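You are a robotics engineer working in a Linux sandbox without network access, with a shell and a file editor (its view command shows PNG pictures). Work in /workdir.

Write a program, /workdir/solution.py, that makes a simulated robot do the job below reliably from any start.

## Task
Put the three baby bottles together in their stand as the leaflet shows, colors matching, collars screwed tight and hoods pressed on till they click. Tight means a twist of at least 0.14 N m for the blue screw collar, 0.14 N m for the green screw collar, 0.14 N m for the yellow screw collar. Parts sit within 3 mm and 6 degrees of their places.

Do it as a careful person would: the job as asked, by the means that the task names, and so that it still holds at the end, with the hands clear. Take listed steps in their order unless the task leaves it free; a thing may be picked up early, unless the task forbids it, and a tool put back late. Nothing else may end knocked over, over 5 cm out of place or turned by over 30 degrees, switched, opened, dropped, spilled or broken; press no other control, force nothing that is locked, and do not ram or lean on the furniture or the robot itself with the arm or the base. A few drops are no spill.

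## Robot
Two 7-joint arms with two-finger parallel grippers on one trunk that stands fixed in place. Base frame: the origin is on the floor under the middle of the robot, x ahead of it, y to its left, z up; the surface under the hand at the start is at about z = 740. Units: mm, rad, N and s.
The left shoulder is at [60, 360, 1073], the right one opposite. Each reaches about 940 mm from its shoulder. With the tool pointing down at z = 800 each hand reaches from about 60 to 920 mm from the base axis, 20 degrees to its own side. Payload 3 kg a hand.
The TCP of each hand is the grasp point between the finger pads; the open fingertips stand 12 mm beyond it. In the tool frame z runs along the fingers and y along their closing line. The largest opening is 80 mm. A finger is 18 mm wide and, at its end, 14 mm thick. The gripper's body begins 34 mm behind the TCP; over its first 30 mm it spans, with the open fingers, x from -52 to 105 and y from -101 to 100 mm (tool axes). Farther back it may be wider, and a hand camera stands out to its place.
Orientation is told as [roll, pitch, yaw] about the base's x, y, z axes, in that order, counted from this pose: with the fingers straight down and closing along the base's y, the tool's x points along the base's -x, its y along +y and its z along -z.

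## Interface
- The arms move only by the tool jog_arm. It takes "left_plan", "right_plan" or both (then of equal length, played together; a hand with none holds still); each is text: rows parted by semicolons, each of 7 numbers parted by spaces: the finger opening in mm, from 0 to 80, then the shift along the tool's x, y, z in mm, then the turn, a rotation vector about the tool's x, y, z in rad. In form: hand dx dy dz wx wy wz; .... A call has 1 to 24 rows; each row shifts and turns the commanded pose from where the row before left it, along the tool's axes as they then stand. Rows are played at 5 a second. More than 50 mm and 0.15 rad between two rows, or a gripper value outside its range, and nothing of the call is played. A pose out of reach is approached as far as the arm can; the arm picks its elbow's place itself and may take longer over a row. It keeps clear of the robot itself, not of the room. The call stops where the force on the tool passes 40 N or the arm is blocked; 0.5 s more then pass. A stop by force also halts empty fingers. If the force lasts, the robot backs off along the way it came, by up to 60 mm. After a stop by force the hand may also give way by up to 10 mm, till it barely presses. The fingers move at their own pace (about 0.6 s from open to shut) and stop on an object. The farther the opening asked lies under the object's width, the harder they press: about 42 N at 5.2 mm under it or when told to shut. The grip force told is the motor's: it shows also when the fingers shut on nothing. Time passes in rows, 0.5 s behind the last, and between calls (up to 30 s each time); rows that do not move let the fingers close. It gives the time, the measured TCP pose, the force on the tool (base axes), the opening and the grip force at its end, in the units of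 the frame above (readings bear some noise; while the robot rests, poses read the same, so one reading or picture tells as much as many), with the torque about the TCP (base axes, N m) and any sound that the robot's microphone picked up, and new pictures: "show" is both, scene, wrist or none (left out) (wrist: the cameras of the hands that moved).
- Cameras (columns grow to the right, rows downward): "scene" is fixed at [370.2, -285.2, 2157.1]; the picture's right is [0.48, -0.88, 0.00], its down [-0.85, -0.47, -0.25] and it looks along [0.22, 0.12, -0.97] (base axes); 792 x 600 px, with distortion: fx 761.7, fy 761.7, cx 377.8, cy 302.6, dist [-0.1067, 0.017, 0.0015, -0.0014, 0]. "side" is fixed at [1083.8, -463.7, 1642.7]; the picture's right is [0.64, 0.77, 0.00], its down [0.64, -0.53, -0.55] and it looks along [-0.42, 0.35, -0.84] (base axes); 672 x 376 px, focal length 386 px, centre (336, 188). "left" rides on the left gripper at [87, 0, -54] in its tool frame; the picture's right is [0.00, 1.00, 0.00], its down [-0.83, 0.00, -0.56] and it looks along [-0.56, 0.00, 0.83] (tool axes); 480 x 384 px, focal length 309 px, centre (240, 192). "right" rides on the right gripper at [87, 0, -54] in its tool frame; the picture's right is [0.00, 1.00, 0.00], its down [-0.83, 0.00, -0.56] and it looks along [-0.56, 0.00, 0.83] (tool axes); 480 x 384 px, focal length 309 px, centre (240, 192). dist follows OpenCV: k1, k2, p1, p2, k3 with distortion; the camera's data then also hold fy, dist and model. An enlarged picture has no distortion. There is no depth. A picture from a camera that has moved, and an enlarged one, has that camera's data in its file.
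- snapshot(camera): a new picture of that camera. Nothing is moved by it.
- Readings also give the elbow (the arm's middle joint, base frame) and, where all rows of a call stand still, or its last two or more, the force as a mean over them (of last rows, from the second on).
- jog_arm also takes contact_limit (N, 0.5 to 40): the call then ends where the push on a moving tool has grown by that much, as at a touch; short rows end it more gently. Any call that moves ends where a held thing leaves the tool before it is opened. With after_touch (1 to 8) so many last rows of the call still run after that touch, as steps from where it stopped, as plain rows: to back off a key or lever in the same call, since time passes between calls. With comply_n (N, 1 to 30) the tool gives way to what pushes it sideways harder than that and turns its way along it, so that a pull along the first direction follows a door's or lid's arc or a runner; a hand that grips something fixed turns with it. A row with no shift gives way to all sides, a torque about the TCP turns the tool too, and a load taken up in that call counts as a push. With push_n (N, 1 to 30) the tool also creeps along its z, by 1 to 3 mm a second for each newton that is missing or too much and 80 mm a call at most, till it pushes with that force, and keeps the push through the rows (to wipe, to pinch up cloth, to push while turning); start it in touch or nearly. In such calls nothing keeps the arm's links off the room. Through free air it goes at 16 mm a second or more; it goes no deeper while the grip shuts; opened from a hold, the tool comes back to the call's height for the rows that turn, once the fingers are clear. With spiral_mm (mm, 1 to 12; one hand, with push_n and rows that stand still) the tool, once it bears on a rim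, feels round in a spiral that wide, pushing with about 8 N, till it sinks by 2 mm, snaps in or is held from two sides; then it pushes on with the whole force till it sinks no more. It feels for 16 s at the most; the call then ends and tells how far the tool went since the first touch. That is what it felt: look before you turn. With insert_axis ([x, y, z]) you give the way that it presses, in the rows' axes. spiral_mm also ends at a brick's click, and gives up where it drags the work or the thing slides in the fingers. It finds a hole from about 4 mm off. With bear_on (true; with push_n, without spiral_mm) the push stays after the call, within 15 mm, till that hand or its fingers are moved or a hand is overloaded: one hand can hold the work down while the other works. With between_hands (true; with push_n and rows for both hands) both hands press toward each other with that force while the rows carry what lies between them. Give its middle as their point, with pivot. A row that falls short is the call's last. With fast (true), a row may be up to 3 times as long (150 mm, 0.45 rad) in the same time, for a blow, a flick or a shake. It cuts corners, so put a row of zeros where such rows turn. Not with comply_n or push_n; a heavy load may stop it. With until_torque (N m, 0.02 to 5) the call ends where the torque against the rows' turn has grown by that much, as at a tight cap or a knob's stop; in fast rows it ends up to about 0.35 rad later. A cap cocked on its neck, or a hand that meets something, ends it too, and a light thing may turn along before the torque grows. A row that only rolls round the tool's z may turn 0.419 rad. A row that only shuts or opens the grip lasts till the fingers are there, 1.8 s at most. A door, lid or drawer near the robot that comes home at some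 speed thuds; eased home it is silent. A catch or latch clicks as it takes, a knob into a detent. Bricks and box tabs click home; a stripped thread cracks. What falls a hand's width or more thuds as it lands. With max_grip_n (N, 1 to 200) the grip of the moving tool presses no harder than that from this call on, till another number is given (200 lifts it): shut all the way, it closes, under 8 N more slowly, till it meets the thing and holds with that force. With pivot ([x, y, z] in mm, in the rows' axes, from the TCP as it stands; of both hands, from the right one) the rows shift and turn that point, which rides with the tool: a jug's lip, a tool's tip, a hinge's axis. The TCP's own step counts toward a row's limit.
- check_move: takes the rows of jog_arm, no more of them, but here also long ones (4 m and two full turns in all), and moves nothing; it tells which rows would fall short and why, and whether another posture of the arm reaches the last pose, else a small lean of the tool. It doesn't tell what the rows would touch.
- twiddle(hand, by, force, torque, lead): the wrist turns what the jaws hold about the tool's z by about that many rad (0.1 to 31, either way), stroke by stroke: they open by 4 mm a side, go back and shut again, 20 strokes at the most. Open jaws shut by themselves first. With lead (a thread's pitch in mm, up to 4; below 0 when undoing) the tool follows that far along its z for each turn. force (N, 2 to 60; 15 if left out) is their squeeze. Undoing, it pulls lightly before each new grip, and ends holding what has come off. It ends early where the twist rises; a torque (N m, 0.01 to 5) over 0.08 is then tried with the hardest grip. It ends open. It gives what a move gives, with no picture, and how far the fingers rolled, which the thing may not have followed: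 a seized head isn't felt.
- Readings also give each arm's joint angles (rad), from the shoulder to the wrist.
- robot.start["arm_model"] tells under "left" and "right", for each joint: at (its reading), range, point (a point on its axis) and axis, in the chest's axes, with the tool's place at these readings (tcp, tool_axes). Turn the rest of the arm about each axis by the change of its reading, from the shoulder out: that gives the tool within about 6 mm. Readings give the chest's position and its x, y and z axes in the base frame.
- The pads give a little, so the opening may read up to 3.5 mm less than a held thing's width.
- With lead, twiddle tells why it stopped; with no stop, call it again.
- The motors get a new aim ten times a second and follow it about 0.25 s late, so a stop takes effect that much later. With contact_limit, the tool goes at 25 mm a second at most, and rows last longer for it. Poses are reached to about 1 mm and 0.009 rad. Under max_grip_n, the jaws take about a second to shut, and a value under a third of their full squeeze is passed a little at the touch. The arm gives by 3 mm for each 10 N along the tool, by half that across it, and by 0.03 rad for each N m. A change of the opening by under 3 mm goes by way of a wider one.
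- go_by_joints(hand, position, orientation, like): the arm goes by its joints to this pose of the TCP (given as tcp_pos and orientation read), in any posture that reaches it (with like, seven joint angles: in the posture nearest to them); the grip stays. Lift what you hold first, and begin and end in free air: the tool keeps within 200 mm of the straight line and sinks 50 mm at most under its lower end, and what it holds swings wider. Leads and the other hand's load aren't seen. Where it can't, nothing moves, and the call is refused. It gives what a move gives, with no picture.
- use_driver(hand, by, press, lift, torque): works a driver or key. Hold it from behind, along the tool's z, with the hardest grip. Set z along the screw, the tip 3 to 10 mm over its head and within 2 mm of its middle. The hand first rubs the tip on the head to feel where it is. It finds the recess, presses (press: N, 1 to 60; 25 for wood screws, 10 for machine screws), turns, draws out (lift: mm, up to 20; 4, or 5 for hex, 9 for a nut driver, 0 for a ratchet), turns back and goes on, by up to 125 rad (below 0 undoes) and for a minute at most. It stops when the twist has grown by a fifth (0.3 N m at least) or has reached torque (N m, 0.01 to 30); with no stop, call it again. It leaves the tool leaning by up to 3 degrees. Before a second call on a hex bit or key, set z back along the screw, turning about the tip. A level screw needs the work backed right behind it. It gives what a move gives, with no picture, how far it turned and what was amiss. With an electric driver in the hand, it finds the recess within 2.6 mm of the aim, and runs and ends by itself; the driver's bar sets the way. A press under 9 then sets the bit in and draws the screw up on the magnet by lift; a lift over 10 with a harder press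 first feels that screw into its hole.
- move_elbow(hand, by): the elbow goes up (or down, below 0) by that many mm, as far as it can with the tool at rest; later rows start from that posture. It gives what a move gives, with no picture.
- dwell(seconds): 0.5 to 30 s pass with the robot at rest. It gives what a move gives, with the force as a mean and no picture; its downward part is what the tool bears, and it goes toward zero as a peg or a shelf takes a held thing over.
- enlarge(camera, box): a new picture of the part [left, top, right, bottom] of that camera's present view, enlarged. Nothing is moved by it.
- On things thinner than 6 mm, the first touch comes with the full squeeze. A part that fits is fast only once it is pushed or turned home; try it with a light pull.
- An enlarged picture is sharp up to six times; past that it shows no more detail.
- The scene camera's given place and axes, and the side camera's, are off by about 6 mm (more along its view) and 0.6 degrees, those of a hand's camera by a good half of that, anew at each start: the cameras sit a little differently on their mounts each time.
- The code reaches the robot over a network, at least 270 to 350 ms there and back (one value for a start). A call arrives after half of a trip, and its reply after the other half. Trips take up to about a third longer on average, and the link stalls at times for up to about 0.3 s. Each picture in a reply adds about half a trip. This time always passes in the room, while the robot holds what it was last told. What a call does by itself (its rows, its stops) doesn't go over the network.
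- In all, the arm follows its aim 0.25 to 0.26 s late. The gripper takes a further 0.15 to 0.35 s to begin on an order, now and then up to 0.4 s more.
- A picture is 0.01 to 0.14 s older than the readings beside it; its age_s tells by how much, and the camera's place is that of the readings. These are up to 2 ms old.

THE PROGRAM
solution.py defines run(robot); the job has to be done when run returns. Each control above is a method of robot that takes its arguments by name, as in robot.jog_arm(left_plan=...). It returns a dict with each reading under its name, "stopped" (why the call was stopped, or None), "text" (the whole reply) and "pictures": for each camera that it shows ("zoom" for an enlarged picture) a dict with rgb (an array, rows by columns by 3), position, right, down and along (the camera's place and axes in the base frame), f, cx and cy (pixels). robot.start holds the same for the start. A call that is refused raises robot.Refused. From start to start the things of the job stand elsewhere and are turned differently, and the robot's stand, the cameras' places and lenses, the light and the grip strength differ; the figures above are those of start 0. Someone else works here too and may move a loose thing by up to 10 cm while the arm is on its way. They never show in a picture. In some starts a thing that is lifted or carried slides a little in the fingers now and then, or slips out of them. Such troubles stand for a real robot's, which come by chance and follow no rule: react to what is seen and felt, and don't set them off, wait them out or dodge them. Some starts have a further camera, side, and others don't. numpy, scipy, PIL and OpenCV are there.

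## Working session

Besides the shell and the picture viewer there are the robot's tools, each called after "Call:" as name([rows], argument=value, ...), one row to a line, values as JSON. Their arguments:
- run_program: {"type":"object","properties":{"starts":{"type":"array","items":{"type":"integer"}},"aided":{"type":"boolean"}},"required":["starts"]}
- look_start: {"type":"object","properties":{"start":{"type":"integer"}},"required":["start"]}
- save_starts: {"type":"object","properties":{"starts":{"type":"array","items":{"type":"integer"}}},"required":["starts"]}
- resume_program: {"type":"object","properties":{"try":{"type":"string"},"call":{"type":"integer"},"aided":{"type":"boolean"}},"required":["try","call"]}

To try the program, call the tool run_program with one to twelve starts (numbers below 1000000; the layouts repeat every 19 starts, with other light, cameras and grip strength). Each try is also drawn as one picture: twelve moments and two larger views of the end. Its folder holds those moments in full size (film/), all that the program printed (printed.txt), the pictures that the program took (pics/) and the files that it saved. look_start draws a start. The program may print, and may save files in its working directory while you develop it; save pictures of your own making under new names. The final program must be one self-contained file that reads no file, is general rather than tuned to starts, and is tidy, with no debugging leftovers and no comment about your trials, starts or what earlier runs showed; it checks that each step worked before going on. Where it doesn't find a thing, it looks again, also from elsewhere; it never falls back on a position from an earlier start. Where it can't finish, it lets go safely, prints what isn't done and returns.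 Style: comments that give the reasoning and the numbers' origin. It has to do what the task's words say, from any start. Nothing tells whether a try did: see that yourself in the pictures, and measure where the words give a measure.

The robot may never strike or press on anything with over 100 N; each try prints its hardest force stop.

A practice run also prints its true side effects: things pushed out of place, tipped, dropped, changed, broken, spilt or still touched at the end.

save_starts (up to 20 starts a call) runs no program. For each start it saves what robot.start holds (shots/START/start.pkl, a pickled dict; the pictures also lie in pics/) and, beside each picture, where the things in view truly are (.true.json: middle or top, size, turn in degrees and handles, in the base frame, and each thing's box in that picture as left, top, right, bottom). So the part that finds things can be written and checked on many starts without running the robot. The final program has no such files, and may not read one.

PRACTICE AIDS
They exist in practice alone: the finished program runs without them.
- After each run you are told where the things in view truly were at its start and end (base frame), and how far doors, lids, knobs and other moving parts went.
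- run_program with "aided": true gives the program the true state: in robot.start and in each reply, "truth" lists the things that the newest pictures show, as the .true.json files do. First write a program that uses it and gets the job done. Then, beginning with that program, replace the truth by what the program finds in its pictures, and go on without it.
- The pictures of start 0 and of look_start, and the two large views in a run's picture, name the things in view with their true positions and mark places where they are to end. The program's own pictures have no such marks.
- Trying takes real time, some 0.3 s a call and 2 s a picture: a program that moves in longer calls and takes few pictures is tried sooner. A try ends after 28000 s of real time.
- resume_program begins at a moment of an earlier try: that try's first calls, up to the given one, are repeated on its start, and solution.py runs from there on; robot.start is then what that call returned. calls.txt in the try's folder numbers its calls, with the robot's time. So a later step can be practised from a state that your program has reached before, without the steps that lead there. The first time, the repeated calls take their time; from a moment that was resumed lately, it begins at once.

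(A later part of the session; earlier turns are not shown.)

```bash
cd /workdir; cat src/00_head* src/10_things* src/20_vision*
```

```text
"""Put three baby bottles together in their stand.

The leaflet's order is kept: bottles into the rings of their colour, nipples
onto the necks, collars screwed on, hoods pressed on. Every part is a turned
body of one colour, so it is found and measured by fitting its known outline
to the colour edges in the hand cameras' pictures.

Units are mm, rad and N, in the base frame unless a name says otherwise.
"""
import collections
import contextlib
import copy
import itertools
from dataclasses import dataclass, replace

import cv2
import numpy as np
from scipy.ndimage import map_coordinates
from scipy.spatial.transform import Rotation

TABLE = 740.0
UP = np.array([0.0, 0.0, 1.0])
COLOURS = ("blue", "green", "yellow")


class Trouble(Exception):
    """A step did not go as planned; the caller may try it afresh."""


def unit(vector):
    return vector / np.linalg.norm(vector)


def turn(rotation_vector):
    return cv2.Rodrigues(np.asarray(rotation_vector, float))[0]


def turn_between(a, b):
    """The smallest rotation that takes the unit vector a to b."""
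    axis = np.array([a[1] * b[2] - a[2] * b[1], a[2] * b[0] - a[0] * b[2], a[0] * b[1] - a[1] * b[0]])
    sine = np.linalg.norm(axis)
    if sine < 1e-9:
        return np.eye(3) if a @ b > 0 else turn(np.pi * unit(np.cross(a, [0.6, 0.8, 0.0])))
    return turn(axis / sine * np.arctan2(sine, a @ b))


def lean_between(a, b):
    """That rotation as a rotation vector."""
    return Rotation.from_matrix(turn_between(a, b)).as_rotvec()


def heading(angle):
    return np.array([np.cos(angle), np.sin(angle), 0.0])


def gap(a, b):
    """The level distance between two points."""
    return float(np.hypot(a[0] - b[0], a[1] - b[1]))


def wrap(angle):
    return (angle + np.pi) % (2 * np.pi) - np.pi


# --------------------------------------------------------------------------
# The things
# --------------------------------------------------------------------------

def circles(profile, count=48):
    """Points on the circles (radius, height) of a turned body."""
    angle = np.linspace(0, 2 * np.pi, count, endpoint=False)
    return np.vstack([np.c_[r * np.cos(angle), r * np.sin(angle), np.full(count, z)]
                      for r, z in profile])


class Shape:
    """A turned body, as measured in close-up pictures.

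    `coloured` lists its coloured convex pieces, `clear` those of no colour, and
    `bore` the circles of a hole that one can look through. `crisp` is the share
    of its outline that shows as an edge of its colour.
    """

    def __init__(self, radius, height, coloured, clear=(), bore=(), crisp=1.0):
        self.radius, self.height, self.crisp = radius, height, crisp
        self.pieces = [circles(piece) for piece in coloured]
        self.clear = [circles(piece) for piece in clear]
        self.surface = np.vstack(self.pieces + self.clear)
        self.bore = [circles([circle]) for circle in bore]
        heights = [z for piece in coloured for _, z in piece]
        self.coloured_middle = (min(heights) + max(heights)) / 2


SHAPES = {
    "base": Shape(28, 6, [[(28, 0), (28, 6)]]),    # twelve of these cover the stand's 236 x 84 mm base
    "ring": Shape(29.6, 22, [[(29.6, 0), (29.6, 22)]], bore=[(26.5, 0), (26.5, 22)]),
    "bottle": Shape(24.5, 108, [[(25, 25), (25, 55)]], bore=[(25, 25), (25, 55)],
                    clear=[[(22, 0), (24.5, 4), (24.5, 86), (18.5, 96)], [(18.5, 96), (18.5, 108)]]),
    "nipple": Shape(17, 42, [[(12.6, 0), (12.6, 6)], [(16.8, 6), (16.8, 8.4)],
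                             [(13.3, 8.4), (13.3, 17), (11.2, 24), (5.8, 29.5)],
                             [(5.2, 29.5), (5.7, 37.5), (3.8, 41)]]),
    "collar": Shape(24, 16, [[(23.8, 0), (23.8, 10.5)], [(19.9, 10.5), (19.9, 16)]],
                    bore=[(14, 16), (19, 0)]),
    # The hood's gloss pales its flanks, so its colour fades out, or ends 1 mm short of them.
    "hood": Shape(24.5, 44, [[(24.4, 0), (24.2, 3)], [(22.9, 3), (22.4, 26), (20.2, 34.5), (15, 41.7)]], crisp=0.75),
}


@dataclass(eq=False)
class Thing:
    """A part or a ring: `foot` is the middle of its underside, `axis` points to its top."""
    kind: str
    colour: str
    foot: np.ndarray
    axis: np.ndarray = None
    lost: bool = False    # it is somewhere else, or may have tumbled

    def __post_init__(self):
        self.shape = SHAPES[self.kind]
        self.axis = UP if self.axis is None else self.axis

    def __str__(self):
        return self.kind if self.kind == "nipple" else f"{self.colour} {self.kind}"

    def place(self, points):
        """Points of the thing's own frame in the base frame."""
        if self.axis[2] == 1:
            return self.foot + points
        return self.foot + points @ turn_between(UP, self.axis).T

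    def at(self, height):
        return self.foot + height * self.axis

    @property
    def middle(self):
        return self.at(self.shape.height / 2)

    @property
    def tilt(self):
        return float(np.arccos(np.clip(self.axis[2], -1, 1)))

    @property
    def stands(self):
        return self.axis[2] == 1 and self.foot[2] == TABLE and not self.lost

    @property
    def top(self):
        return max(self.foot[2], self.at(self.shape.height)[2]) + self.shape.radius * np.hypot(*self.axis[:2])

    @property
    def bottom(self):
        return self.place(self.shape.surface)[:, 2].min()

    @property
    def footprint(self):
        """The radius of an upright post about its middle that contains it."""
        return np.hypot(self.shape.radius + self.shape.height / 2 * abs(self.axis[2]) * np.hypot(*self.axis[:2]),
                        self.shape.height / 2 * (1 - self.axis[2] ** 2))

    def hides(self, eye, points):
        """Which of the points lie behind it, taken as a slightly slimmer cylinder (a bottle without its neck)."""
        start, rays = eye - self.foot, points - eye
        height, climbs = start @ self.axis, rays @ self.axis
        ends = np.array([[0], [min(self.shape.height, 90)]])
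        enter, leave = np.sort(np.clip((ends - height) / (climbs + 1e-9), 0, 1), axis=0)
        start, rays = start - height * self.axis, rays - climbs[:, None] * self.axis
        nearest = np.clip(-(rays @ start) / (np.sum(rays * rays, axis=1) + 1e-9), enter, leave)
        return (enter < leave) & (np.linalg.norm(start + nearest[:, None] * rays, axis=1) < self.shape.radius - 1.5)

    def moved(self, shift, tip=(0, 0, 0), about=None):
        """A copy, tipped by a rotation vector about a point and then shifted."""
        rotation, about = turn(tip), self.foot if about is None else about
        return replace(self, foot=about + rotation @ (self.foot - about) + shift, axis=rotation @ self.axis)


@dataclass
class Leaflet:
    """The leaflet, an A3 sheet that leans back on a prop, as an obstacle."""
    middle: np.ndarray    # of its front edge on the table
    facing: float         # the direction in which it leans away

    WIDTH, HEIGHT, DEPTH, LEAN = 420, 265, 193, 0.47

    def clearance(self, points):
        x, y, z = np.moveaxis(points - self.middle, -1, 0)
        behind = x * np.cos(self.facing) + y * np.sin(self.facing)
        aside = y * np.cos(self.facing) - x * np.sin(self.facing)
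        before_sheet = z * np.sin(self.LEAN) - behind * np.cos(self.LEAN)
        # The prop's feet stand out 15 mm at the sides.
        return np.max([before_sheet, np.abs(aside) - self.WIDTH / 2 - 15, z - self.HEIGHT,
                       behind - self.DEPTH], axis=0)

    def hides(self, view, point):
        return self.clearance(np.linspace(view.position, point, 100)).min() < 0


# --------------------------------------------------------------------------
# Seeing
# --------------------------------------------------------------------------

# The paints' RGB relative to the grey table's, read off pictures.
PAINT = {"blue": (0.61, 1, 1.46), "green": (0.58, 1, 0.59),
         "yellow": (1.28, 1, 0.32), "amber": (1.31, 1, 0.63)}
# Two colour differences that are zero for every grey, in light or shade.
CHROMA = np.array([[1, -1, 0], [0.5, 0.5, -1]], np.float32)


class View:
    """A picture and the camera that took it."""

    def __init__(self, picture):
        self.rgb = np.asarray(picture["rgb"], np.float32)
        self.size = np.array(self.rgb.shape[1::-1])
        self.position = np.array(picture["position"], float)
        self.axes = np.array([picture[name] for name in ("right", "down", "along")], float)
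        self.focal = np.array([picture["f"], picture.get("fy", picture["f"])], float)
        self.centre = np.array([picture["cx"], picture["cy"]], float)
        self.distortion = np.array(picture.get("dist", np.zeros(5)), float)
        self.signal, self.mask, self.grey = {}, {}, None
        self.known = []    # the things whose places were known when it was taken

    def corrected(self, error):
        """The same view with the camera shifted and turned, in its own axes, by error[:3] and error[3:]."""
        view = copy.copy(self)
        view.position = self.position + error[:3] @ self.axes
        view.axes = turn(error[3:]) @ self.axes
        return view

    def project(self, points):
        local = (points - self.position) @ self.axes.T
        flat = local[..., :2] / np.maximum(local[..., 2:], 1.0)
        if self.distortion.any():
            k1, k2, p1, p2, k3 = self.distortion
            x, y = flat[..., 0], flat[..., 1]
            rr = x * x + y * y
            radial = 1 + rr * (k1 + rr * (k2 + rr * k3))
            flat = np.stack([x * radial + 2 * p1 * x * y + p2 * (rr + 2 * x * x),
                             y * radial + 2 * p2 * x * y + p1 * (rr + 2 * y * y)], -1)
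        return flat * self.focal + self.centre

    def on_level(self, pixel, height):
        """Where the ray through a pixel meets a level plane; None if it runs too flat."""
        flat = ((np.asarray(pixel, float) - self.centre) / self.focal).reshape(1, 1, 2)
        ray = np.append(cv2.undistortPoints(flat, np.eye(3), self.distortion), 1) @ self.axes
        if ray[2] > -0.2 or height >= self.position[2]:
            return None
        return self.position + ray * (height - self.position[2]) / ray[2]

    def scale(self, point):
        """Pixels per mm at a point."""
        return self.focal[0] / max((point - self.position) @ self.axes[2], 20.0)

    def shows(self, pixels, border=2):
        return np.all((pixels >= border) & (pixels < self.size - 1 - border), axis=-1)

    def before(self, thing):
        """The known things that may hide this one; a ring is too low and open to."""
        return [other for other in self.known
                if other.kind != "ring" and (other.kind, other.colour) != (thing.kind, thing.colour)]

    def table_colour(self):
        """The median colour over the middle of the work area, which is mostly bare table."""
        x, y = np.meshgrid(np.arange(620, 860, 6), np.arange(-450, 451, 6))
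        pixels = self.project(np.c_[x.ravel(), y.ravel(), np.full(x.size, TABLE)])
        column, row = pixels[self.shows(pixels)].astype(int).T
        return np.median(self.rgb[row, column], axis=0)

    def sort_colours(self, table_colour):
        """Work out, for each paint, how much of it each pixel has (signal) and which pixels are of it (mask)."""
        rgb = cv2.GaussianBlur(self.rgb, (0, 0), 0.7) / table_colour.astype(np.float32)
        self.grey = rgb.mean(axis=2)
        chroma = rgb @ CHROMA.T
        strength = np.linalg.norm(chroma, axis=2) + 1e-6
        # The paints' saturation is 0.6 to 1; half of that cuts blurred edges in the middle and
        # leaves out what shimmers through a bottle. The offset quiets the grain in deep shade.
        vivid = strength / (self.grey + 0.05) > 0.28
        for name, paint in PAINT.items():
            self.signal[name] = chroma @ unit(CHROMA @ np.float32(paint))
            self.mask[name] = vivid & (self.signal[name] > np.cos(0.5) * strength)
        # Yellow and amber share their hue, but yellow has less than half as much blue as green.
        # Its blurred fringe is as pale as amber, so it takes in two pixels around it.
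        deep = self.mask["yellow"] & (rgb[..., 2] + 0.04 < 0.48 * (rgb[..., 1] + 0.04))
        deep = cv2.morphologyEx(deep.astype(np.uint8), cv2.MORPH_OPEN, np.ones((2, 2), np.uint8))
        near_deep = cv2.dilate(deep, np.ones((5, 5), np.uint8)) > 0
        self.mask["yellow"] &= near_deep
        self.mask["amber"] &= ~near_deep

    def paint_of(self, thing):
        """The mask of a thing's colour. Gloss pales yellow to amber, which only a collar must be told from."""
        if thing.colour == "yellow" and thing.kind != "collar":
            return self.mask["yellow"] | self.mask["amber"]
        return self.mask[thing.colour]


class Outline:
    """The convex outline that some points have in a picture."""

    def __init__(self, points, pixels):
        order = cv2.convexHull(pixels.astype(np.float32), returnPoints=False)[:, 0]
        self.points, self.pixels = points[order], pixels[order]
        side = np.roll(self.pixels, -1, axis=0) - self.pixels
        self.lengths = np.linalg.norm(side, axis=1) + 1e-9
        self.normals = np.c_[side[:, 1], -side[:, 0]] / self.lengths[:, None]

    def outside(self, pixels):
        """How far pixels lie outside (below 0: inside)."""
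        return (pixels @ self.normals.T - np.sum(self.pixels * self.normals, axis=1)).max(axis=1)

    def samples(self):
        """Points of the body and outward normals, some three pixels apart along the outline."""
        run = np.r_[0, np.cumsum(self.lengths)]
        where = np.linspace(0, run[-1], int(np.clip(run[-1] / 3, 12, 120)), endpoint=False)
        side = np.searchsorted(run, where, side="right") - 1
        share = ((where - run[side]) / self.lengths[side])[:, None]
        following = np.roll(self.points, -1, axis=0)
        return self.points[side] * (1 - share) + following[side] * share, self.normals[side]

    def drawn(self, low, high):
        """Which pixels of the box from `low` to `high` lie inside."""
        corners = np.int32(np.clip(self.pixels - low, -5000, 5000) * 16)
        return cv2.fillConvexPoly(np.zeros((high - low)[::-1], np.uint8), corners, 1, shift=4) > 0


def outlines(view, thing):
    """The outlines of a thing's coloured pieces, and those whose common part is cut out of them."""
    bore = thing.shape.bore
    if thing.shape.clear:
        # The band's inside pales behind the clear plastic, so it is open at the end that faces the camera.
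        height = (view.position - thing.foot) @ thing.axis
        bore = bore[:1] if height < bore[0][0, 2] else bore[1:] if height > bore[1][0, 2] else []
    return [[Outline(points, view.project(thing.place(points))) for points in group]
            for group in (thing.shape.pieces, bore)]


def contour(view, thing):
    """Points (in the thing's frame) where its colour should end, and the way out of it in the picture."""
    pieces, holes = outlines(view, thing)
    points, normals = [], []
    for outline in pieces + holes:
        point, normal = outline.samples()
        pixels = view.project(thing.place(point))
        keep = view.shows(pixels)
        if outline in pieces:
            for other in pieces:
                keep &= other.outside(pixels) > -0.3
            if holes:
                keep &= np.max([hole.outside(pixels) for hole in holes], axis=0) > 2
        else:
            normal = -normal
            keep &= np.min([piece.outside(pixels) for piece in pieces], axis=0) < -2
            for other in holes:
                keep &= other.outside(pixels) < 0.3
        points.append(point[keep])
        normals.append(normal[keep])
    points, normals = np.vstack(points), np.vstack(normals)
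    placed, keep = thing.place(points), np.ones(len(points), bool)
    for other in view.before(thing):
        keep &= ~other.hides(view.position, placed)
    return points[keep], normals[keep]


def sample(image, pixels, order=1):
    return map_coordinates(image, [pixels[..., 1], pixels[..., 0]], order=order, mode="nearest")


def find_edges(view, thing, reach):
    """Search `reach` mm to both sides of the contour for where the thing's colour really ends.

    Gives the contour points with an edge, their normals, the edges' pixels and
    the number of points that were tried.
    """
    points, normals = contour(view, thing)
    pixels = view.project(thing.place(points))
    span = max(reach * view.scale(thing.at(thing.shape.coloured_middle)), 2.0)
    steps = np.arange(-span - 1, span + 1.01, 0.5)
    lines = pixels[:, None] + steps[:, None] * normals[:, None]
    ahead = normals[:, None]
    signal, mask = view.signal[thing.colour], view.paint_of(thing).view(np.uint8)
    fall = sample(signal, lines - ahead) - sample(signal, lines + ahead)
    # Shading makes steps inside a colour too; an edge has the paint behind it and none before it.
    is_edge = (sample(mask, lines - 2 * ahead, 0) > 0) & (sample(mask, lines + 3 * ahead, 0) == 0)
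    best = np.argmax((fall * is_edge)[:, 1:-1], axis=1) + 1
    index = np.arange(len(points))
    before, peak, after = (fall[index, best + k] for k in (-1, 0, 1))
    found = is_edge[index, best] & (peak > 0.02) & (peak >= before) & (peak >= after)
    offset = steps[best] + 0.25 * (before - after) / np.minimum(before - 2 * peak + after, -1e-6)
    return points[found], normals[found], (pixels + offset[:, None] * normals)[found], len(points)


def fit(model, spread, reaches=(6, 3, 1.5)):
    """Find the numbers x for which model(x), a list of (view, thing), fits the colour edges best.

    `spread` tells how far from zero each number is expected to lie. Also gives,
    for each pair, the share of its contour that lies on an edge.
    """
    spread = np.asarray(spread, float)
    x = np.zeros(len(spread))
    for reach in reaches:
        edges = [find_edges(view, thing, reach) for view, thing in model(x)]

        def misses(x):
            return [np.sum((view.project(thing.place(points)) - pixels) * normals, axis=1)
                    for (view, thing), (points, normals, pixels, _) in zip(model(x), edges)]

        start = np.concatenate(misses(x))
        slopes = np.stack([(np.concatenate(misses(x + step)) - start) * 100
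                           for step in np.diag(spread / 100)], axis=1)
        step, weights = np.zeros(len(x)), np.ones(len(start))
        for _ in range(8):
            # Neighbouring edges err together, so each counts as if it were good to two pixels.
            weighted = slopes.T * weights / 2.0 ** 2
            step = -np.linalg.solve(weighted @ slopes + np.eye(len(x)), weighted @ start + x / spread)
            miss = np.abs(start + slopes @ step)
            usual = max(1.5 * np.median(miss), 0.5) if len(miss) else 1.0
            weights = 1 / (1 + (miss / usual) ** 2) ** 2
        x = x + step * spread
    shares = [np.sum(np.abs(miss) < max(1.0, view.scale(thing.foot))) / max(tried * thing.shape.crisp, 20)
              for miss, (view, thing), (*_, tried) in zip(misses(x), model(x), edges)]
    return x, np.minimum(shares, 1)


def overlap(view, thing):
    """How well the thing's drawn shape and its colour's pixels there agree, from 0 to 1."""
    pieces, holes = outlines(view, thing)
    corners = np.vstack([piece.pixels for piece in pieces])
    if view.shows(corners).mean() < 0.75:
        return 0.0
    halo = max(4 * view.scale(thing.foot), 3)
    low = np.maximum(corners.min(axis=0) - halo, 0).astype(int)
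    high = np.minimum(corners.max(axis=0) + halo + 1, view.size).astype(int)
    body = np.any([piece.drawn(low, high) for piece in pieces], axis=0)
    telling = cv2.distanceTransform(np.uint8(~body), cv2.DIST_L2, 3) < halo
    if holes:
        body &= ~np.all([hole.drawn(low, high) for hole in holes], axis=0)
    rim = thing.place(np.vstack([piece.points for piece in pieces]))
    for other in view.before(thing):
        if other.hides(view.position, rim).any():
            telling &= ~Outline(other.shape.surface, view.project(other.place(other.shape.surface))).drawn(low, high)
    seen = view.paint_of(thing)[low[1]:high[1], low[0]:high[0]]
    # With less than half of it in view, the picture tells that much less.
    return np.sum(body & seen & telling) / max(np.sum((body | seen) & telling), np.sum(body) / 2, 1)


def settle(view, thing, reaches=(6, 3, 1.5)):
    """Slide a standing thing over its level onto its edges; gives it and the share that fits."""
    x, shares = fit(lambda x: [(view, thing.moved([*x, 0]))], [20, 20], reaches)
    return thing.moved([*x, 0]), shares[0]


def blobs(view, mask):
    """The middles of a mask's patches; a long patch may be two things and gives its ends too."""
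    count, labels, stats, middles = cv2.connectedComponentsWithStats(mask.view(np.uint8))
    for index in range(1, count):
        point = view.on_level(middles[index], TABLE + 20)
        if point is None or not in_work_area(point):
            continue
        # Parts show 400 to 3500 square mm of their paint.
        area = stats[index, cv2.CC_STAT_AREA] / view.scale(point) ** 2
        if 120 < area < 12000:
            yield middles[index]
            pixels = np.argwhere(labels == index)[:, ::-1] - middles[index]
            variance, directions = np.linalg.eigh(np.cov(pixels.T))
            if area > 1200 and variance[1] > 2 * variance[0]:
                yield from (middles[index] + side * np.sqrt(variance[1]) * directions[:, 1] for side in (-1, 1))


def in_work_area(point):
    """Ahead of the robot and within the 940 mm that an arm reaches, with some to spare."""
    return point[0] > 400 and np.hypot(point[0] - 60, abs(point[1]) - 360) < 1000


def detect(view, kind, colour):
    """All places where an upright thing of this kind and colour fits the picture, and how well.

    A thing in plain view scores 0.6 to 1. A hood also half fits where a collar lies, but the collar fits better.
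    """
    level = TABLE + SHAPES["base"].height if kind == "ring" else TABLE
    found = []
    for pixel in blobs(view, view.mask[colour]):
        middle = view.on_level(pixel, level + SHAPES[kind].coloured_middle)
        if middle is None:
            continue
        if kind == "bottle":
            # Only the near side of the band shows, and its middle lies 19 mm before the axis.
            middle[:2] += 19 * unit(middle[:2] - view.position[:2])
        thing, share = settle(view, Thing(kind, colour, np.array([*middle[:2], level])), (10, 4, 2))
        score = share * overlap(view, thing) if share > 0.5 else 0
        if score > 0.45:
            found.append((thing, score))
    return found


def strays(view, colour):
    """The mask of the pixels of one colour that belong to no known thing."""
    claimed = np.zeros(view.size[::-1], bool)
    for thing in view.known:
        if thing.colour == colour and (thing.middle - view.position) @ view.axes[2] > 40:
            for piece in outlines(view, thing)[0]:
                claimed |= piece.drawn(np.zeros(2, int), view.size)
    return view.mask[colour] & (cv2.dilate(np.uint8(claimed), np.ones((7, 7), np.uint8)) == 0)


def clear_edges(view, thing):
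    """How plainly the outline of a bottle's clear body shows as steps of brightness, from 0 to 1."""
    steps = []
    for piece in thing.shape.clear:
        points, normals = Outline(piece, view.project(thing.place(piece))).samples()
        pixels = view.project(thing.place(points))
        # The outline is placed by the short band, so its far ends may be a few pixels off.
        lines = sample(view.grey, pixels[:, None] + np.arange(-4, 5)[:, None] * normals[:, None])
        steps.append(np.minimum(np.abs(lines[:, 3:] - lines[:, :-3]).max(axis=1) / 0.15, 1) * view.shows(pixels))
    return np.concatenate(steps).mean()


def locate(views, part, near, leaflet):
    """Find a part near a point, however it lies, in pictures from several sides; gives it and how well it fits."""
    steps = np.arange(-120, 121, 5)
    grid = np.stack(np.meshgrid(near[0] + steps, near[1] + steps, TABLE + np.arange(8, 170, 5)), -1).reshape(-1, 3)
    # Its colour's middle is where the lines of sight through the stray patches meet, but for those that end
    # on the leaflet's pictures.
    votes = np.zeros(len(grid))
    for view in views:
        pixels, rays = view.project(grid), grid - view.position
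        patches = cv2.GaussianBlur(np.float32(strays(view, part.colour)), (0, 0), 16 * view.scale(near))
        ends = view.position + rays * (TABLE - view.position[2]) / rays[:, 2:]
        votes += np.sqrt(sample(patches, pixels)) * view.shows(pixels) * (not leaflet or leaflet.clearance(ends) > 0)
    middle = grid[np.argmax(votes)]

    def agreement(thing):
        sunk = TABLE - 2 - thing.place(np.vstack(thing.shape.pieces))[:, 2].min()
        return np.mean([overlap(view, thing) for view in views]) - 0.03 * max(sunk, 0)

    def refined(thing):
        across = turn_between(UP, thing.axis)[:, :2]

        def model(x):
            moved = thing.moved(x[:3], across @ x[3:], middle)
            return [(view, moved) for view in views]

        x, shares = fit(model, [10, 10, 10, 0.4, 0.4], (10, 7, 5, 3, 2, 1.5))
        return model(x)[0][1], shares.mean() * agreement(model(x)[0][1])

    axes = [np.cos(tilt) * UP + np.sin(tilt) * heading(angle) for tilt in np.linspace(0, np.pi, 7)
            for angle in np.linspace(0, 2 * np.pi, max(int(14 * np.sin(tilt)), 1), endpoint=False)]
    guesses = [Thing(part.kind, part.colour, middle - part.shape.coloured_middle * axis, axis) for axis in axes]
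    guesses.sort(key=lambda guess: -sum(overlap(view, guess) for view in views))
    best = max(map(refined, guesses[:12] + [guess for guess in guesses[12:] if abs(guess.axis[2]) > 0.99]),
               key=lambda result: result[1])
    # A fit can get stuck some 0.3 rad off, so the best one is tipped to all sides and tried again.
    tips = [turn_between(UP, best[0].axis) @ (0.3 * heading(angle)) for angle in np.arange(6) * np.pi / 3]
    thing, score = max([best] + [refined(best[0].moved(0, tip, middle)) for tip in tips], key=lambda result: result[1])
    if thing.shape.clear:
        # The band looks the same either way round; only the clear body tells where the neck is.
        flipped = replace(thing, foot=thing.at(2 * thing.shape.coloured_middle), axis=-thing.axis)
        thing = max(thing, flipped, key=lambda bottle: np.mean([clear_edges(view, bottle) for view in views])
                    - 0.03 * max(TABLE - 4 - bottle.bottom, 0))
    return thing, score


def find_leaflet(views):
    """Find the leaflet's front edge: 420 mm of white with bare table before it. None if there is none.

    The pictures are laid flat onto the table and averaged. That keeps the edge,
    which lies on the table, and fades the white bottles and arms, which each
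    picture casts elsewhere.
    """
    cell, half, centre = 4.0, 170, np.array([900.0, 0.0, TABLE])
    steps = (np.arange(2 * half + 1) - half) * cell
    grid = centre + np.stack([*np.meshgrid(steps, steps), np.zeros((len(steps),) * 2)], axis=-1)
    total, count = np.zeros((2, *grid.shape[:2]), np.float32)
    for view in views:
        pixels = view.project(grid)
        grey = sample(view.grey, pixels)
        telling = view.shows(pixels) & (grey > 0.55)    # darker than that are the fingers
        total += telling * np.clip((grey - 1.3) / 0.2, -1, 1)    # paper is 1.5 to 2 times as bright as the table
        count += telling
    white = total / np.maximum(count, 1)
    best, leaflet = 1.2, None
    for facing in np.radians(np.arange(-60, 61, 1.5)):
        turned = cv2.warpAffine(white, cv2.getRotationMatrix2D((half, half), np.degrees(facing), 1), white.shape)
        strips = cv2.blur(turned, (5, int(Leaflet.WIDTH / cell)))
        # The sheet goes on for far behind its edge, unlike the stand's white base,
        # and has table to both sides of it, unlike the wall.
        score = 0.7 * np.roll(strips, -3, 1) + 0.3 * np.roll(strips, -26, 1) - np.roll(strips, 3, 1)
        patches = np.roll(cv2.blur(turned, (5, 12)), -3, 1)
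        score -= 0.5 * np.maximum(np.roll(patches, 62, 0), np.roll(patches, -62, 0))
        # It is put up to be read, so it stands ahead of the robot.
        score[np.hypot(*np.meshgrid(1.8 * steps, steps)) > 450] = 0
        row, column = np.unravel_index(np.argmax(score), score.shape)
        if score[row, column] > best:
            best = score[row, column]
            leaflet = Leaflet(centre + turn(facing * UP) @ [steps[column], steps[row], 0], facing)
    return leaflet
```

```bash
cd /workdir; cat src/30_arm* src/40_plan*
```

```text
# --------------------------------------------------------------------------
# Moving
# --------------------------------------------------------------------------

TOOL_DOWN = np.diag([-1.0, 1.0, -1.0])
GIVE = 0.55    # mm that the commanded pose lies deeper than the tool for each newton of push
TOUCH = 4      # N; well over the 1.5 N that the force reading wanders
EMPTY = 4      # mm; fingers shut farther than this hold nothing, as no part is thinner than 10 mm
SPARE_OPENING = 14    # mm; 7 to each side of a part


@dataclass
class Pose:
    """A pose of the tool: turned by `yaw` while it points down, then tipped by the rotation vector `lean`."""
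    position: np.ndarray
    yaw: float
    lean: np.ndarray

    @classmethod
    def tilted(cls, position, yaw, tilt=0.0):
        """Tipped about the closing line, so the pads stay upright; above 0 the camera's side goes down."""
        return cls(np.array(position, float), yaw, tilt * heading(yaw - np.pi / 2))

    @property
    def axes(self):
        return turn(self.lean) @ turn(self.yaw * UP) @ TOOL_DOWN

    def shifted(self, shift):
        return replace(self, position=self.position + shift)

    def at_height(self, height):
        return replace(self, position=np.array([*self.position[:2], height]))

    def drawn_back(self, distance):
        return self.shifted(-distance * self.axes[:, 2])

    def towards(self, other, share):
        return Pose(self.position + share * (other.position - self.position),
                    self.yaw + share * (other.yaw - self.yaw), self.lean + share * (other.lean - self.lean))

    def twist_to(self, other):
        return abs(other.yaw - self.yaw) + np.linalg.norm(other.lean - self.lean)

    def carry(self, thing):
        """A thing given in the tool's frame, in the base frame."""
        return replace(thing, foot=self.position + self.axes @ thing.foot, axis=self.axes @ thing.axis)

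    def take(self, thing):
        """A thing given in the base frame, in the tool's frame."""
        return replace(thing, foot=(thing.foot - self.position) @ self.axes, axis=thing.axis @ self.axes)


class Arm:
    """One arm with its hand and camera."""

    # From the arm's model: the lengths from shoulder to elbow and on to the wrist.
    UPPER_ARM, FOREARM = 326.5, 392.5

    def __init__(self, robot, side):
        self.robot, self.side = robot, side
        self.sign = 1 if side == "left" else -1
        self.shoulder = np.array([60.0, 360.0 * self.sign, 1073.0])
        self.camera_error = np.zeros(6)
        self.table_colour = None
        self.sightings = []    # its first pictures of the table
        self.held = None       # the thing between the fingers, in the tool's frame
        self.heard = ""
        self.read(robot.start)
        self.opening = min(self.width, 80.0)

    # ---- what the arm can do

    def bearing(self, point):
        return np.arctan2(point[1] - self.shoulder[1], point[0] - self.shoulder[0])

    def middle_yaw(self, point):
        """The yaw at which the last joint is in the middle of its +-2.87 rad."""
        return self.bearing(point) - self.sign * np.pi / 4

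    def wrist(self, pose):
        """By the arm's model it lies 207 mm behind the TCP, and 88 mm off the tool's axis toward the shoulder."""
        along = pose.axes[:, 2]
        flange = pose.position - 207 * along
        inward = self.shoulder - flange
        return flange + 88 * unit(inward - (inward @ along) * along)

    def reserve(self, pose):
        """How much farther the arm could stretch at this pose."""
        return self.UPPER_ARM + self.FOREARM - np.linalg.norm(self.wrist(pose) - self.shoulder)

    def highest_elbow(self, wrist):
        """Where the elbow is when it is raised: the middle of the circle it can swing on, and the way up from there."""
        distance = min(np.linalg.norm(wrist - self.shoulder), self.UPPER_ARM + self.FOREARM - 0.1)
        line = unit(wrist - self.shoulder)
        along = (distance ** 2 + self.UPPER_ARM ** 2 - self.FOREARM ** 2) / (2 * distance)
        return self.shoulder + along * line, np.sqrt(self.UPPER_ARM ** 2 - along ** 2) * unit(UP - line[2] * line)

    def pose_of(self, position, axes):
        lean = lean_between(-UP, axes[:, 2])
        level = turn(lean).T @ axes @ TOOL_DOWN
        middle = self.middle_yaw(position)
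        return Pose(np.array(position, float), middle + wrap(np.arctan2(level[1, 0], level[0, 0]) - middle), lean)

    # ---- readings

    def read(self, reply, as_planned=False):
        self.heard += " ".join(line for line in reply["text"].splitlines() if line.startswith("heard"))
        self.force = np.array(reply.get(f"{self.side}_mean force", reply[f"{self.side}_contact_force"]), float)
        self.width = reply[f"{self.side}_width"]
        self.elbow = np.array(reply[f"{self.side}_elbow"], float)
        axes = Rotation.from_euler("xyz", reply[f"{self.side}_orientation"]).as_matrix() @ TOOL_DOWN
        self.pose = self.pose_of(reply[f"{self.side}_tcp_pos"], axes)
        # Rows start from the commanded pose, which isn't told. Counting the rows gives it best, since the
        # joints' play keeps the tool up to 3 mm from it; after a stop or a push only the readings tell.
        self.push = self.force[2] if self.force[2] > 2 else 0.0
        felt = self.pose.shifted(-GIVE * self.push * UP)
        if not as_planned or np.linalg.norm(self.aim.position - felt.position) > 6 or self.aim.twist_to(felt) > 0.02:
            self.aim = felt

    @property
    def clicked(self):
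        return "snap" in self.heard or "click" in self.heard

    def look(self):
        view = View(self.robot.snapshot(camera=self.side)["pictures"][self.side])
        if self.table_colour is None:
            self.table_colour = view.table_colour()
        view.sort_colours(self.table_colour)
        return view.corrected(self.camera_error)

    # ---- moves

    def play(self, poses, opening=None, **options):
        """Play one row for each pose; gives why the arm was stopped, or None."""
        self.opening = float(np.clip(self.opening if opening is None else opening, 0, 80))
        for first in range(0, len(poses), 24):
            rows, before = [], self.aim
            for pose in poses[first:first + 24]:
                axes = self.aim.axes
                row = [self.opening, *((pose.position - self.aim.position) @ axes),
                       *Rotation.from_matrix(axes.T @ pose.axes).as_rotvec()]
                rows.append(" ".join(f"{value:.5f}" for value in row))
                self.aim = pose
            try:
                reply = self.robot.jog_arm(**{f"{self.side}_plan": "; ".join(rows)}, **options)
            except self.robot.Refused as refusal:
                self.aim = before
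                raise Trouble(f"the {self.side} arm refused a move ({refusal})") from refusal
            stopped = reply["stopped"]
            self.read(reply, as_planned=not stopped and "push_n" not in options)
            if self.held and (self.width < EMPTY or "left the tool" in (stopped or "")):
                raise Trouble(f"the {self.held} slipped in the {self.side} hand")
            if stopped:
                return stopped
        return None

    def path(self, corners, stride, twist=0.14):
        """Poses in straight lines through the corners. The arm follows late, so it rests for a row at sharp ones."""
        poses, last, direction = [], self.aim, np.zeros(3)
        for corner in corners:
            leg = corner.position - last.position
            rows = max(np.linalg.norm(leg) / stride, last.twist_to(corner) / twist)
            if rows > 1e-3:
                if leg @ direction < 0.7 * np.linalg.norm(leg) * np.linalg.norm(direction):
                    poses.append(last)
                count = int(np.ceil(rows))
                poses += [last.towards(corner, (k + 1) / count) for k in range(count)]
                last, direction = corner, leg
        return poses + [last, last]

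    def move(self, corners, opening=None, stride=48):
        """Move through free air; with a part at half the speed, so it doesn't fly far if it slips."""
        goal = corners[-1]
        # The rows run along the tool's axes, which are known to 0.02 rad.
        allowance = 10 + 0.02 * np.linalg.norm(goal.position - self.aim.position)
        stopped = self.play(self.path(corners, min(stride, 25) if self.held else stride), opening)
        if stopped:
            raise Trouble(f"the {self.side} arm was {stopped}")
        if np.linalg.norm(self.pose.position - goal.position) > allowance or self.pose.twist_to(goal) > 0.07:
            raise Trouble(f"the {self.side} arm fell short of its goal")

    def raise_elbow(self):
        """The elbow creeps sideways from move to move; left alone, the forearm would come down among the parts."""
        middle, upward = self.highest_elbow(self.wrist(self.pose))
        if unit(self.elbow - middle) @ unit(upward) < np.cos(0.5):
            try:
                self.read(self.robot.move_elbow(hand=self.side, by=float((middle + upward - self.elbow)[2] + 5)), True)
            except self.robot.Refused:
                print(f"The {self.side} elbow can't be raised here.")

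    def roll(self, yaw):
        """Turn an upright hand on the spot, which the robot allows to go three times as fast."""
        if self.play(self.path([replace(self.aim, yaw=yaw)], 1, 0.4)):
            raise Trouble(f"the {self.side} hand was stopped as it turned")

    def feel(self, goal, limit=TOUCH, stride=10):
        """Move slowly until the push has grown by `limit`; tells whether it touched something."""
        stopped = self.play(self.path([goal], stride), contact_limit=limit)
        if stopped and "force" not in stopped:
            raise Trouble(f"the {self.side} arm was {stopped}")
        return bool(stopped)

    def approach(self, offset, goal, clear, exact, side=UP):
        """Bring the tool's point `offset` to `goal` from one side; tells whether something was touched on the way.

        The joints' play stays where it is as long as the arm keeps going one way, so the aim
        is corrected in steps, to be within `exact` mm of the line at `clear` mm before the goal.
        """
        def miss(height):
            return goal + height * side - self.pose.position - self.pose.axes @ offset

        for step, height in enumerate((clear + 14, clear + 8, clear + 3)):
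            if step > 0 and np.linalg.norm(np.cross(miss(height), side)) < exact:
                break
            if self.feel(self.aim.shifted(miss(height))):
                return True
        return self.feel(self.aim.shifted(miss(0)), stride=3)

    def grip(self, opening, force=200):
        self.play([self.aim], opening, max_grip_n=force)

    def release(self):
        """Take the push off first, so the hand doesn't drop when it opens."""
        self.held = None
        if self.push:
            self.play([self.aim.shifted(GIVE * (self.push - 1) * UP)] * 2)
        if self.opening == 0:
            self.grip(self.width + SPARE_OPENING)


# --------------------------------------------------------------------------
# Planning
# --------------------------------------------------------------------------

@dataclass
class Handling:
    height: float            # of the TCP over the part's foot
    width: float             # that the part has there
    seat: float              # height of its foot over the table when it has been put in its place
    low_grip: float = 0      # where a fallen one is taken, to leave its top free for the other hand
    high_grip: tuple = ()    # between which heights that hand finds straight sides


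# The fingertips stand 12 mm beyond the TCP and the palm 34 mm behind it. The bottle is taken
# just under its shoulder, the nipple just over its flange, the collar by its ribbed band and the
# hood so high that the palm passes over the hoods beside it.
HANDLING = {
    "ring": Handling(18, 59, 6),
    "bottle": Handling(85, 49, 6, 40, (85, 92)),
    "nipple": Handling(23, 26.5, 108, 4, (42, 45)),
    "collar": Handling(15, 47.5, 110, 5, (15, 18)),
    "hood": Handling(26, 47.5, 114.5, 4, (26, 36)),
}


def opening_for(kind):
    return HANDLING[kind].width + SPARE_OPENING


def box_points(x, y, z, spacing):
    """Points on the surface of a box with these ranges."""
    ranges = [np.linspace(*span, int(np.ceil((span[1] - span[0]) / spacing)) + 1) for span in (x, y, z)]
    points = np.array(list(itertools.product(*ranges)))
    return points[np.any([np.isin(points[:, k], span) for k, span in enumerate((x, y, z))], axis=0)]


# The hand in the tool's frame, from the task's figures and from pictures of it:
# the body, which widens toward the back, the box at its one side and the camera at the other.
HAND_BODY = np.vstack([box_points((-22, 22), (-102, 102), (-46, -34), 12),
                       box_points((-31, 31), (-102, 102), (-130, -58), 26),
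                       box_points((-56, -32), (-18, 18), (-88, -44), 15),
                       box_points((30, 110), (-18, 18), (-110, -44), 17)])
# A finger is 14 mm thick at its tip and 26 mm at the palm.
FINGER = np.array([(x * half, y * thick, z)
                   for z, half, thick in ((12, 9, 14), (0, 9.5, 17), (-17, 10, 21.5), (-34, 11, 26))
                   for x in (-1, 0, 1) for y in (0, 0.5, 1)])


def hand_points(pose, opening):
    finger = FINGER + [0, opening / 2, 0]
    return pose.position + np.vstack([finger, finger * [1, -1, 1], HAND_BODY]) @ pose.axes.T


def clears_table(points):
    """The table's height is known well, so the hand's points may come nearer to it than to other things."""
    return points[:, 2].min() >= TABLE + 1 and points[-len(HAND_BODY):, 2].min() >= TABLE + 6


class Obstacles:
    """Things as upright posts, and the leaflet.

    None of them overhangs, so a hand that is clear somewhere is clear all the way up from there.
    """

    def __init__(self, things, leaflet):
        self.leaflet = leaflet
        # A lying bottle is too long for one post, so it is a row of balls.
        posts = [(*thing.at(height)[:2], 30, thing.at(height)[2] + 30) for thing in things
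                 if thing.kind == "bottle" and thing.tilt > 0.1 for height in (10, 32, 54, 76, 98)]
        posts += [(*thing.middle[:2], thing.footprint, thing.top) for thing in things
                  if thing.kind != "bottle" or thing.tilt <= 0.1]
        self.posts = np.array(posts).reshape(-1, 4)

    def clearance(self, points):
        """Each point's distance from the nearest obstacle."""
        middle = points.mean(axis=0)
        span = np.linalg.norm(points[:, :2] - middle[:2], axis=1).max()
        x, y, radius, top = self.posts[np.linalg.norm(self.posts[:, :2] - middle[:2], axis=1) < span + 100].T
        beside = np.hypot(points[:, :1] - x, points[:, 1:2] - y) - radius
        nearest = np.maximum(beside, points[:, 2:] - top).min(axis=1, initial=100)
        return np.minimum(nearest, self.leaflet.clearance(points)) if self.leaflet else nearest

    def room(self, arm, pose, opening, held=None):
        """The least distance of the hand, the forearm and a held thing from the obstacles."""
        points = hand_points(pose, opening)
        if not clears_table(points):
            return 0.0
        # The wrist and the forearm are some 110 mm thick, and bulge out by 130 mm along the wrist's hinge.
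        wrist, along = arm.wrist(pose), pose.axes[:, 2]
        inward = unit(sum(arm.highest_elbow(wrist)) - wrist)
        hinge = unit(np.cross(inward, along))
        balls = np.array([wrist + back * inward + aside * hinge for back in (0, 50, 100, 150, 200)
                          for aside in (-78, -39, 0, 39, 78)] + [pose.position - back * along for back in (150, 200)])
        room = min(self.clearance(points).min(), self.clearance(balls).min() - 54, balls[:, 2].min() - TABLE - 54)
        if held:
            rims = circles([(held.shape.radius, share * held.shape.height) for share in (0, 0.33, 0.67, 1)], 12)
            # On the way it may slide down in the fingers, by some 20 mm before they lose it.
            room = min(room, self.clearance(pose.carry(held).place(rims) - 20 * UP).min())
        return room


LEAST_ROOM = 5         # twice what the joints' play and a thing's measured place add up to
AMPLE_ROOM = 14
LEAST_RESERVE = 6      # what the arm's model is good to
AMPLE_RESERVE = 16     # with less the elbow is nearly straight, and swings far for a small step
HOVER = 70             # from this far over a grip, the camera has the part in the middle of its picture
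# A tilted hand reaches up to 90 mm farther, and leans away from what stands beside a part.
TILTS = (0.0, 0.15, -0.15, 0.3, -0.3, 0.4, -0.4, 0.48, -0.48, 0.56, -0.56, 0.7, -0.7)


@dataclass
class Grip:
    """A way for one arm to take or put down a part."""
    arm: Arm
    pose: Pose
    opening: float
    cost: float = 0.0
    tilt: float = 0.0
    square: bool = True    # the fingers close straight across the part's axis


def finger_depth(tilt):
    """How far under the TCP a tilted finger's corner is."""
    return 12 * np.cos(tilt) + 9 * abs(np.sin(tilt))


def grip_pose(thing, yaw, tilt=0.0):
    """The pose that takes an upright thing; a tilted finger's corner goes no lower than an upright one's tip."""
    return Pose.tilted(thing.foot + (HANDLING[thing.kind].height + finger_depth(tilt) - 12) * UP, yaw, tilt)


def placing(held, foot, yaw):
    """The pose, at this yaw, that rests the held thing on `foot`.

    The hand leans to make it upright, or as far as the table allows if it will tip onto its foot from there.
    """
    level = Pose.tilted(np.zeros(3), yaw)
    lean = lean_between(level.axes @ held.axis, UP)
    needed = np.linalg.norm(lean) + 1e-9
    tipping = 0.95 * np.arctan(2 * held.shape.radius / held.shape.height)
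    for tilt in [min(needed, most) for most in (0.75, 0.42) if needed - most < tipping] + [0]:
        pose = replace(level, lean=lean * tilt / needed)
        thing = pose.carry(held)
        pose = pose.shifted(foot - [*thing.middle[:2], thing.bottom])
        if clears_table(hand_points(pose, 0)):
            return pose
    # It has been pushed up between the fingers, so it has to drop the last few mm.
    return pose.at_height(TABLE + finger_depth(0) + 1.5)


def yaws(arm, point):
    """The yaws that keep the last joint 0.3 rad from its ends."""
    return arm.middle_yaw(point) + np.linspace(-2.55, 2.55, 35)


def reaches(arm, pose, reserve=LEAST_RESERVE):
    return min(arm.reserve(pose), arm.reserve(pose.shifted(HOVER * UP))) >= reserve


def best_of(grips, obstacles):
    """The least awkward of the grips that are within reach and leave room; None if there is none.

    Little room counts most; besides, the camera is best kept on the robot's side, away from the leaflet.
    """
    def rated(grip):
        cost = (grip.cost + 10 * abs(grip.tilt) + 0.5 * max(AMPLE_RESERVE - grip.arm.reserve(grip.pose), 0)
                + 1.5 * abs(grip.pose.yaw - grip.arm.bearing(grip.pose.position)))
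        return replace(grip, cost=cost)

    best = None
    for grip in sorted(map(rated, grips), key=lambda grip: grip.cost):
        if best and best.cost <= grip.cost:
            break
        if reaches(grip.arm, grip.pose):
            room = obstacles.room(grip.arm, grip.pose, grip.opening)
            grip.cost += max(AMPLE_ROOM - room, 0)
            if room >= LEAST_ROOM and (best is None or grip.cost < best.cost):
                best = grip
    return best


def upright_grips(arms, thing, tilts=(0.0,)):
    return [Grip(arm, grip_pose(thing, yaw, tilt), opening_for(thing.kind), tilt=tilt)
            for arm in arms if gap(arm.shoulder, thing.foot) < 940 for tilt in tilts for yaw in yaws(arm, thing.foot)]


def resting_grips(arm, held, foot):
    return [Grip(arm, placing(held, foot, yaw), opening_for(held.kind)) for yaw in yaws(arm, foot)]


def fallen_grips(arms, part):
    """Grips from above on a part that lies or leans.

    Cheapest are those from which the other hand can take it over: square, near its foot, and with the
    camera over that end. Any other only serves to bring it out into the open.
    """
    shape, handling = part.shape, HANDLING[part.kind]
    spots = [(handling.low_grip if part.tilt > 1.2 else handling.height, 0)]
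    spots += [(share * shape.height, 25) for share in ((0.15, 0.55, 0.75, 0.93) if part.kind == "bottle" else (0.5,))]
    on_its_side = np.hypot(*part.axis[:2]) > 0.35
    toward_top = np.arctan2(part.axis[1], part.axis[0])
    for arm, (height, cost) in itertools.product(arms, spots):
        middle = arm.middle_yaw(part.foot)
        for askew in np.arange(-15, 17) * np.pi / 16:
            yaw = middle + wrap(toward_top + askew - middle)
            across = abs(np.sin(askew)) if on_its_side else 0
            # The fingers turn a part that is slightly askew straight as they shut.
            square = across < 0.25
            opening = 2 * shape.radius + shape.height * across + SPARE_OPENING
            if abs(yaw - middle) > 2.7 or not (square or cost and part.kind != "bottle"):
                continue
            extra = 20 * across + 25 * (on_its_side and abs(askew) > 0.3 and not cost)
            for tilt in TILTS if cost else TILTS[:5]:
                point = part.at(height)
                # The fingertips stay off the table, and the palm off the part.
                point[2] = max(point[2], TABLE + finger_depth(tilt) + 2.5, min(part.top, point[2] + 40) - 28)
                yield Grip(arm, Pose.tilted(point, yaw, tilt), min(opening, 80), cost + extra, tilt, square)


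def centred(held, square):
    """A thing in the tool's frame once the pads have pushed it into their middle and, if `square`, straight."""
    axis = unit(held.axis * [1, 0, 1]) if square else held.axis
    height = -held.foot @ held.axis
    return replace(held, foot=held.at(height) * [1, 0, 1] - height * axis, axis=axis)


def second_grip(held):
    """At what height and yaw a second hand can take a held part from its top; None if it can't or needn't."""
    height, highest = HANDLING[held.kind].high_grip
    if held.axis[2] > 0.74:
        # Upside down in the first hand, it is taken from the opposite side with the fingers crossed.
        return height, 0.0
    # Else the fingers close side by side, the second pair's tips 3 mm short of the first pair.
    height = max(height, ((FINGER - held.foot) @ held.axis).max() + 15)
    across = held.axis[2] > -0.22 and held.axis[0] < 0    # and the first hand's camera is out of the way
    return (height, np.pi / 2) if across and height <= highest else None


def route(arm, goal, obstacles):
    """The corners of a way to the goal: a straight line as seen from above, over one hump.

    A held part stays as low as it safely can, so it doesn't fall far if it slips.
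    """
    start = arm.aim
    count = 2 + int(max(gap(start.position, goal.position) / 24, start.twist_to(goal) / 0.14))
    poses = [start.towards(goal, k / count) for k in range(count + 1)]
    heights = []
    for pose in poses:
        height = min(start.position[2], goal.position[2]) if arm.held else pose.position[2]
        while (obstacles.room(arm, pose.at_height(height), arm.opening, arm.held) < 12
               or arm.held and pose.at_height(height).carry(arm.held).bottom < TABLE + 12):
            height += 6
            if height > TABLE + 420:
                raise Trouble(f"there is no free way for the {arm.side} arm")
        heights.append(height)
    # Each height is reached one step early and kept one step longer.
    rising = np.maximum.accumulate([start.position[2], *heights, heights[-1]])[2:]
    falling = np.maximum.accumulate([goal.position[2], *heights[::-1], heights[0]])[:1:-1]
    corners = [pose.at_height(height) for pose, height in zip(poses, np.minimum(rising, falling))]
    corners[0] = start.at_height(max(corners[0].position[2], start.position[2]))
    # Corners on a straight stretch would only slow the arm down.
    bends = np.abs(np.diff([corner.position[2] for corner in corners], 2)) > 0.01
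    return [corners[0], *itertools.compress(corners[1:-1], bends), corners[-1], goal]
```

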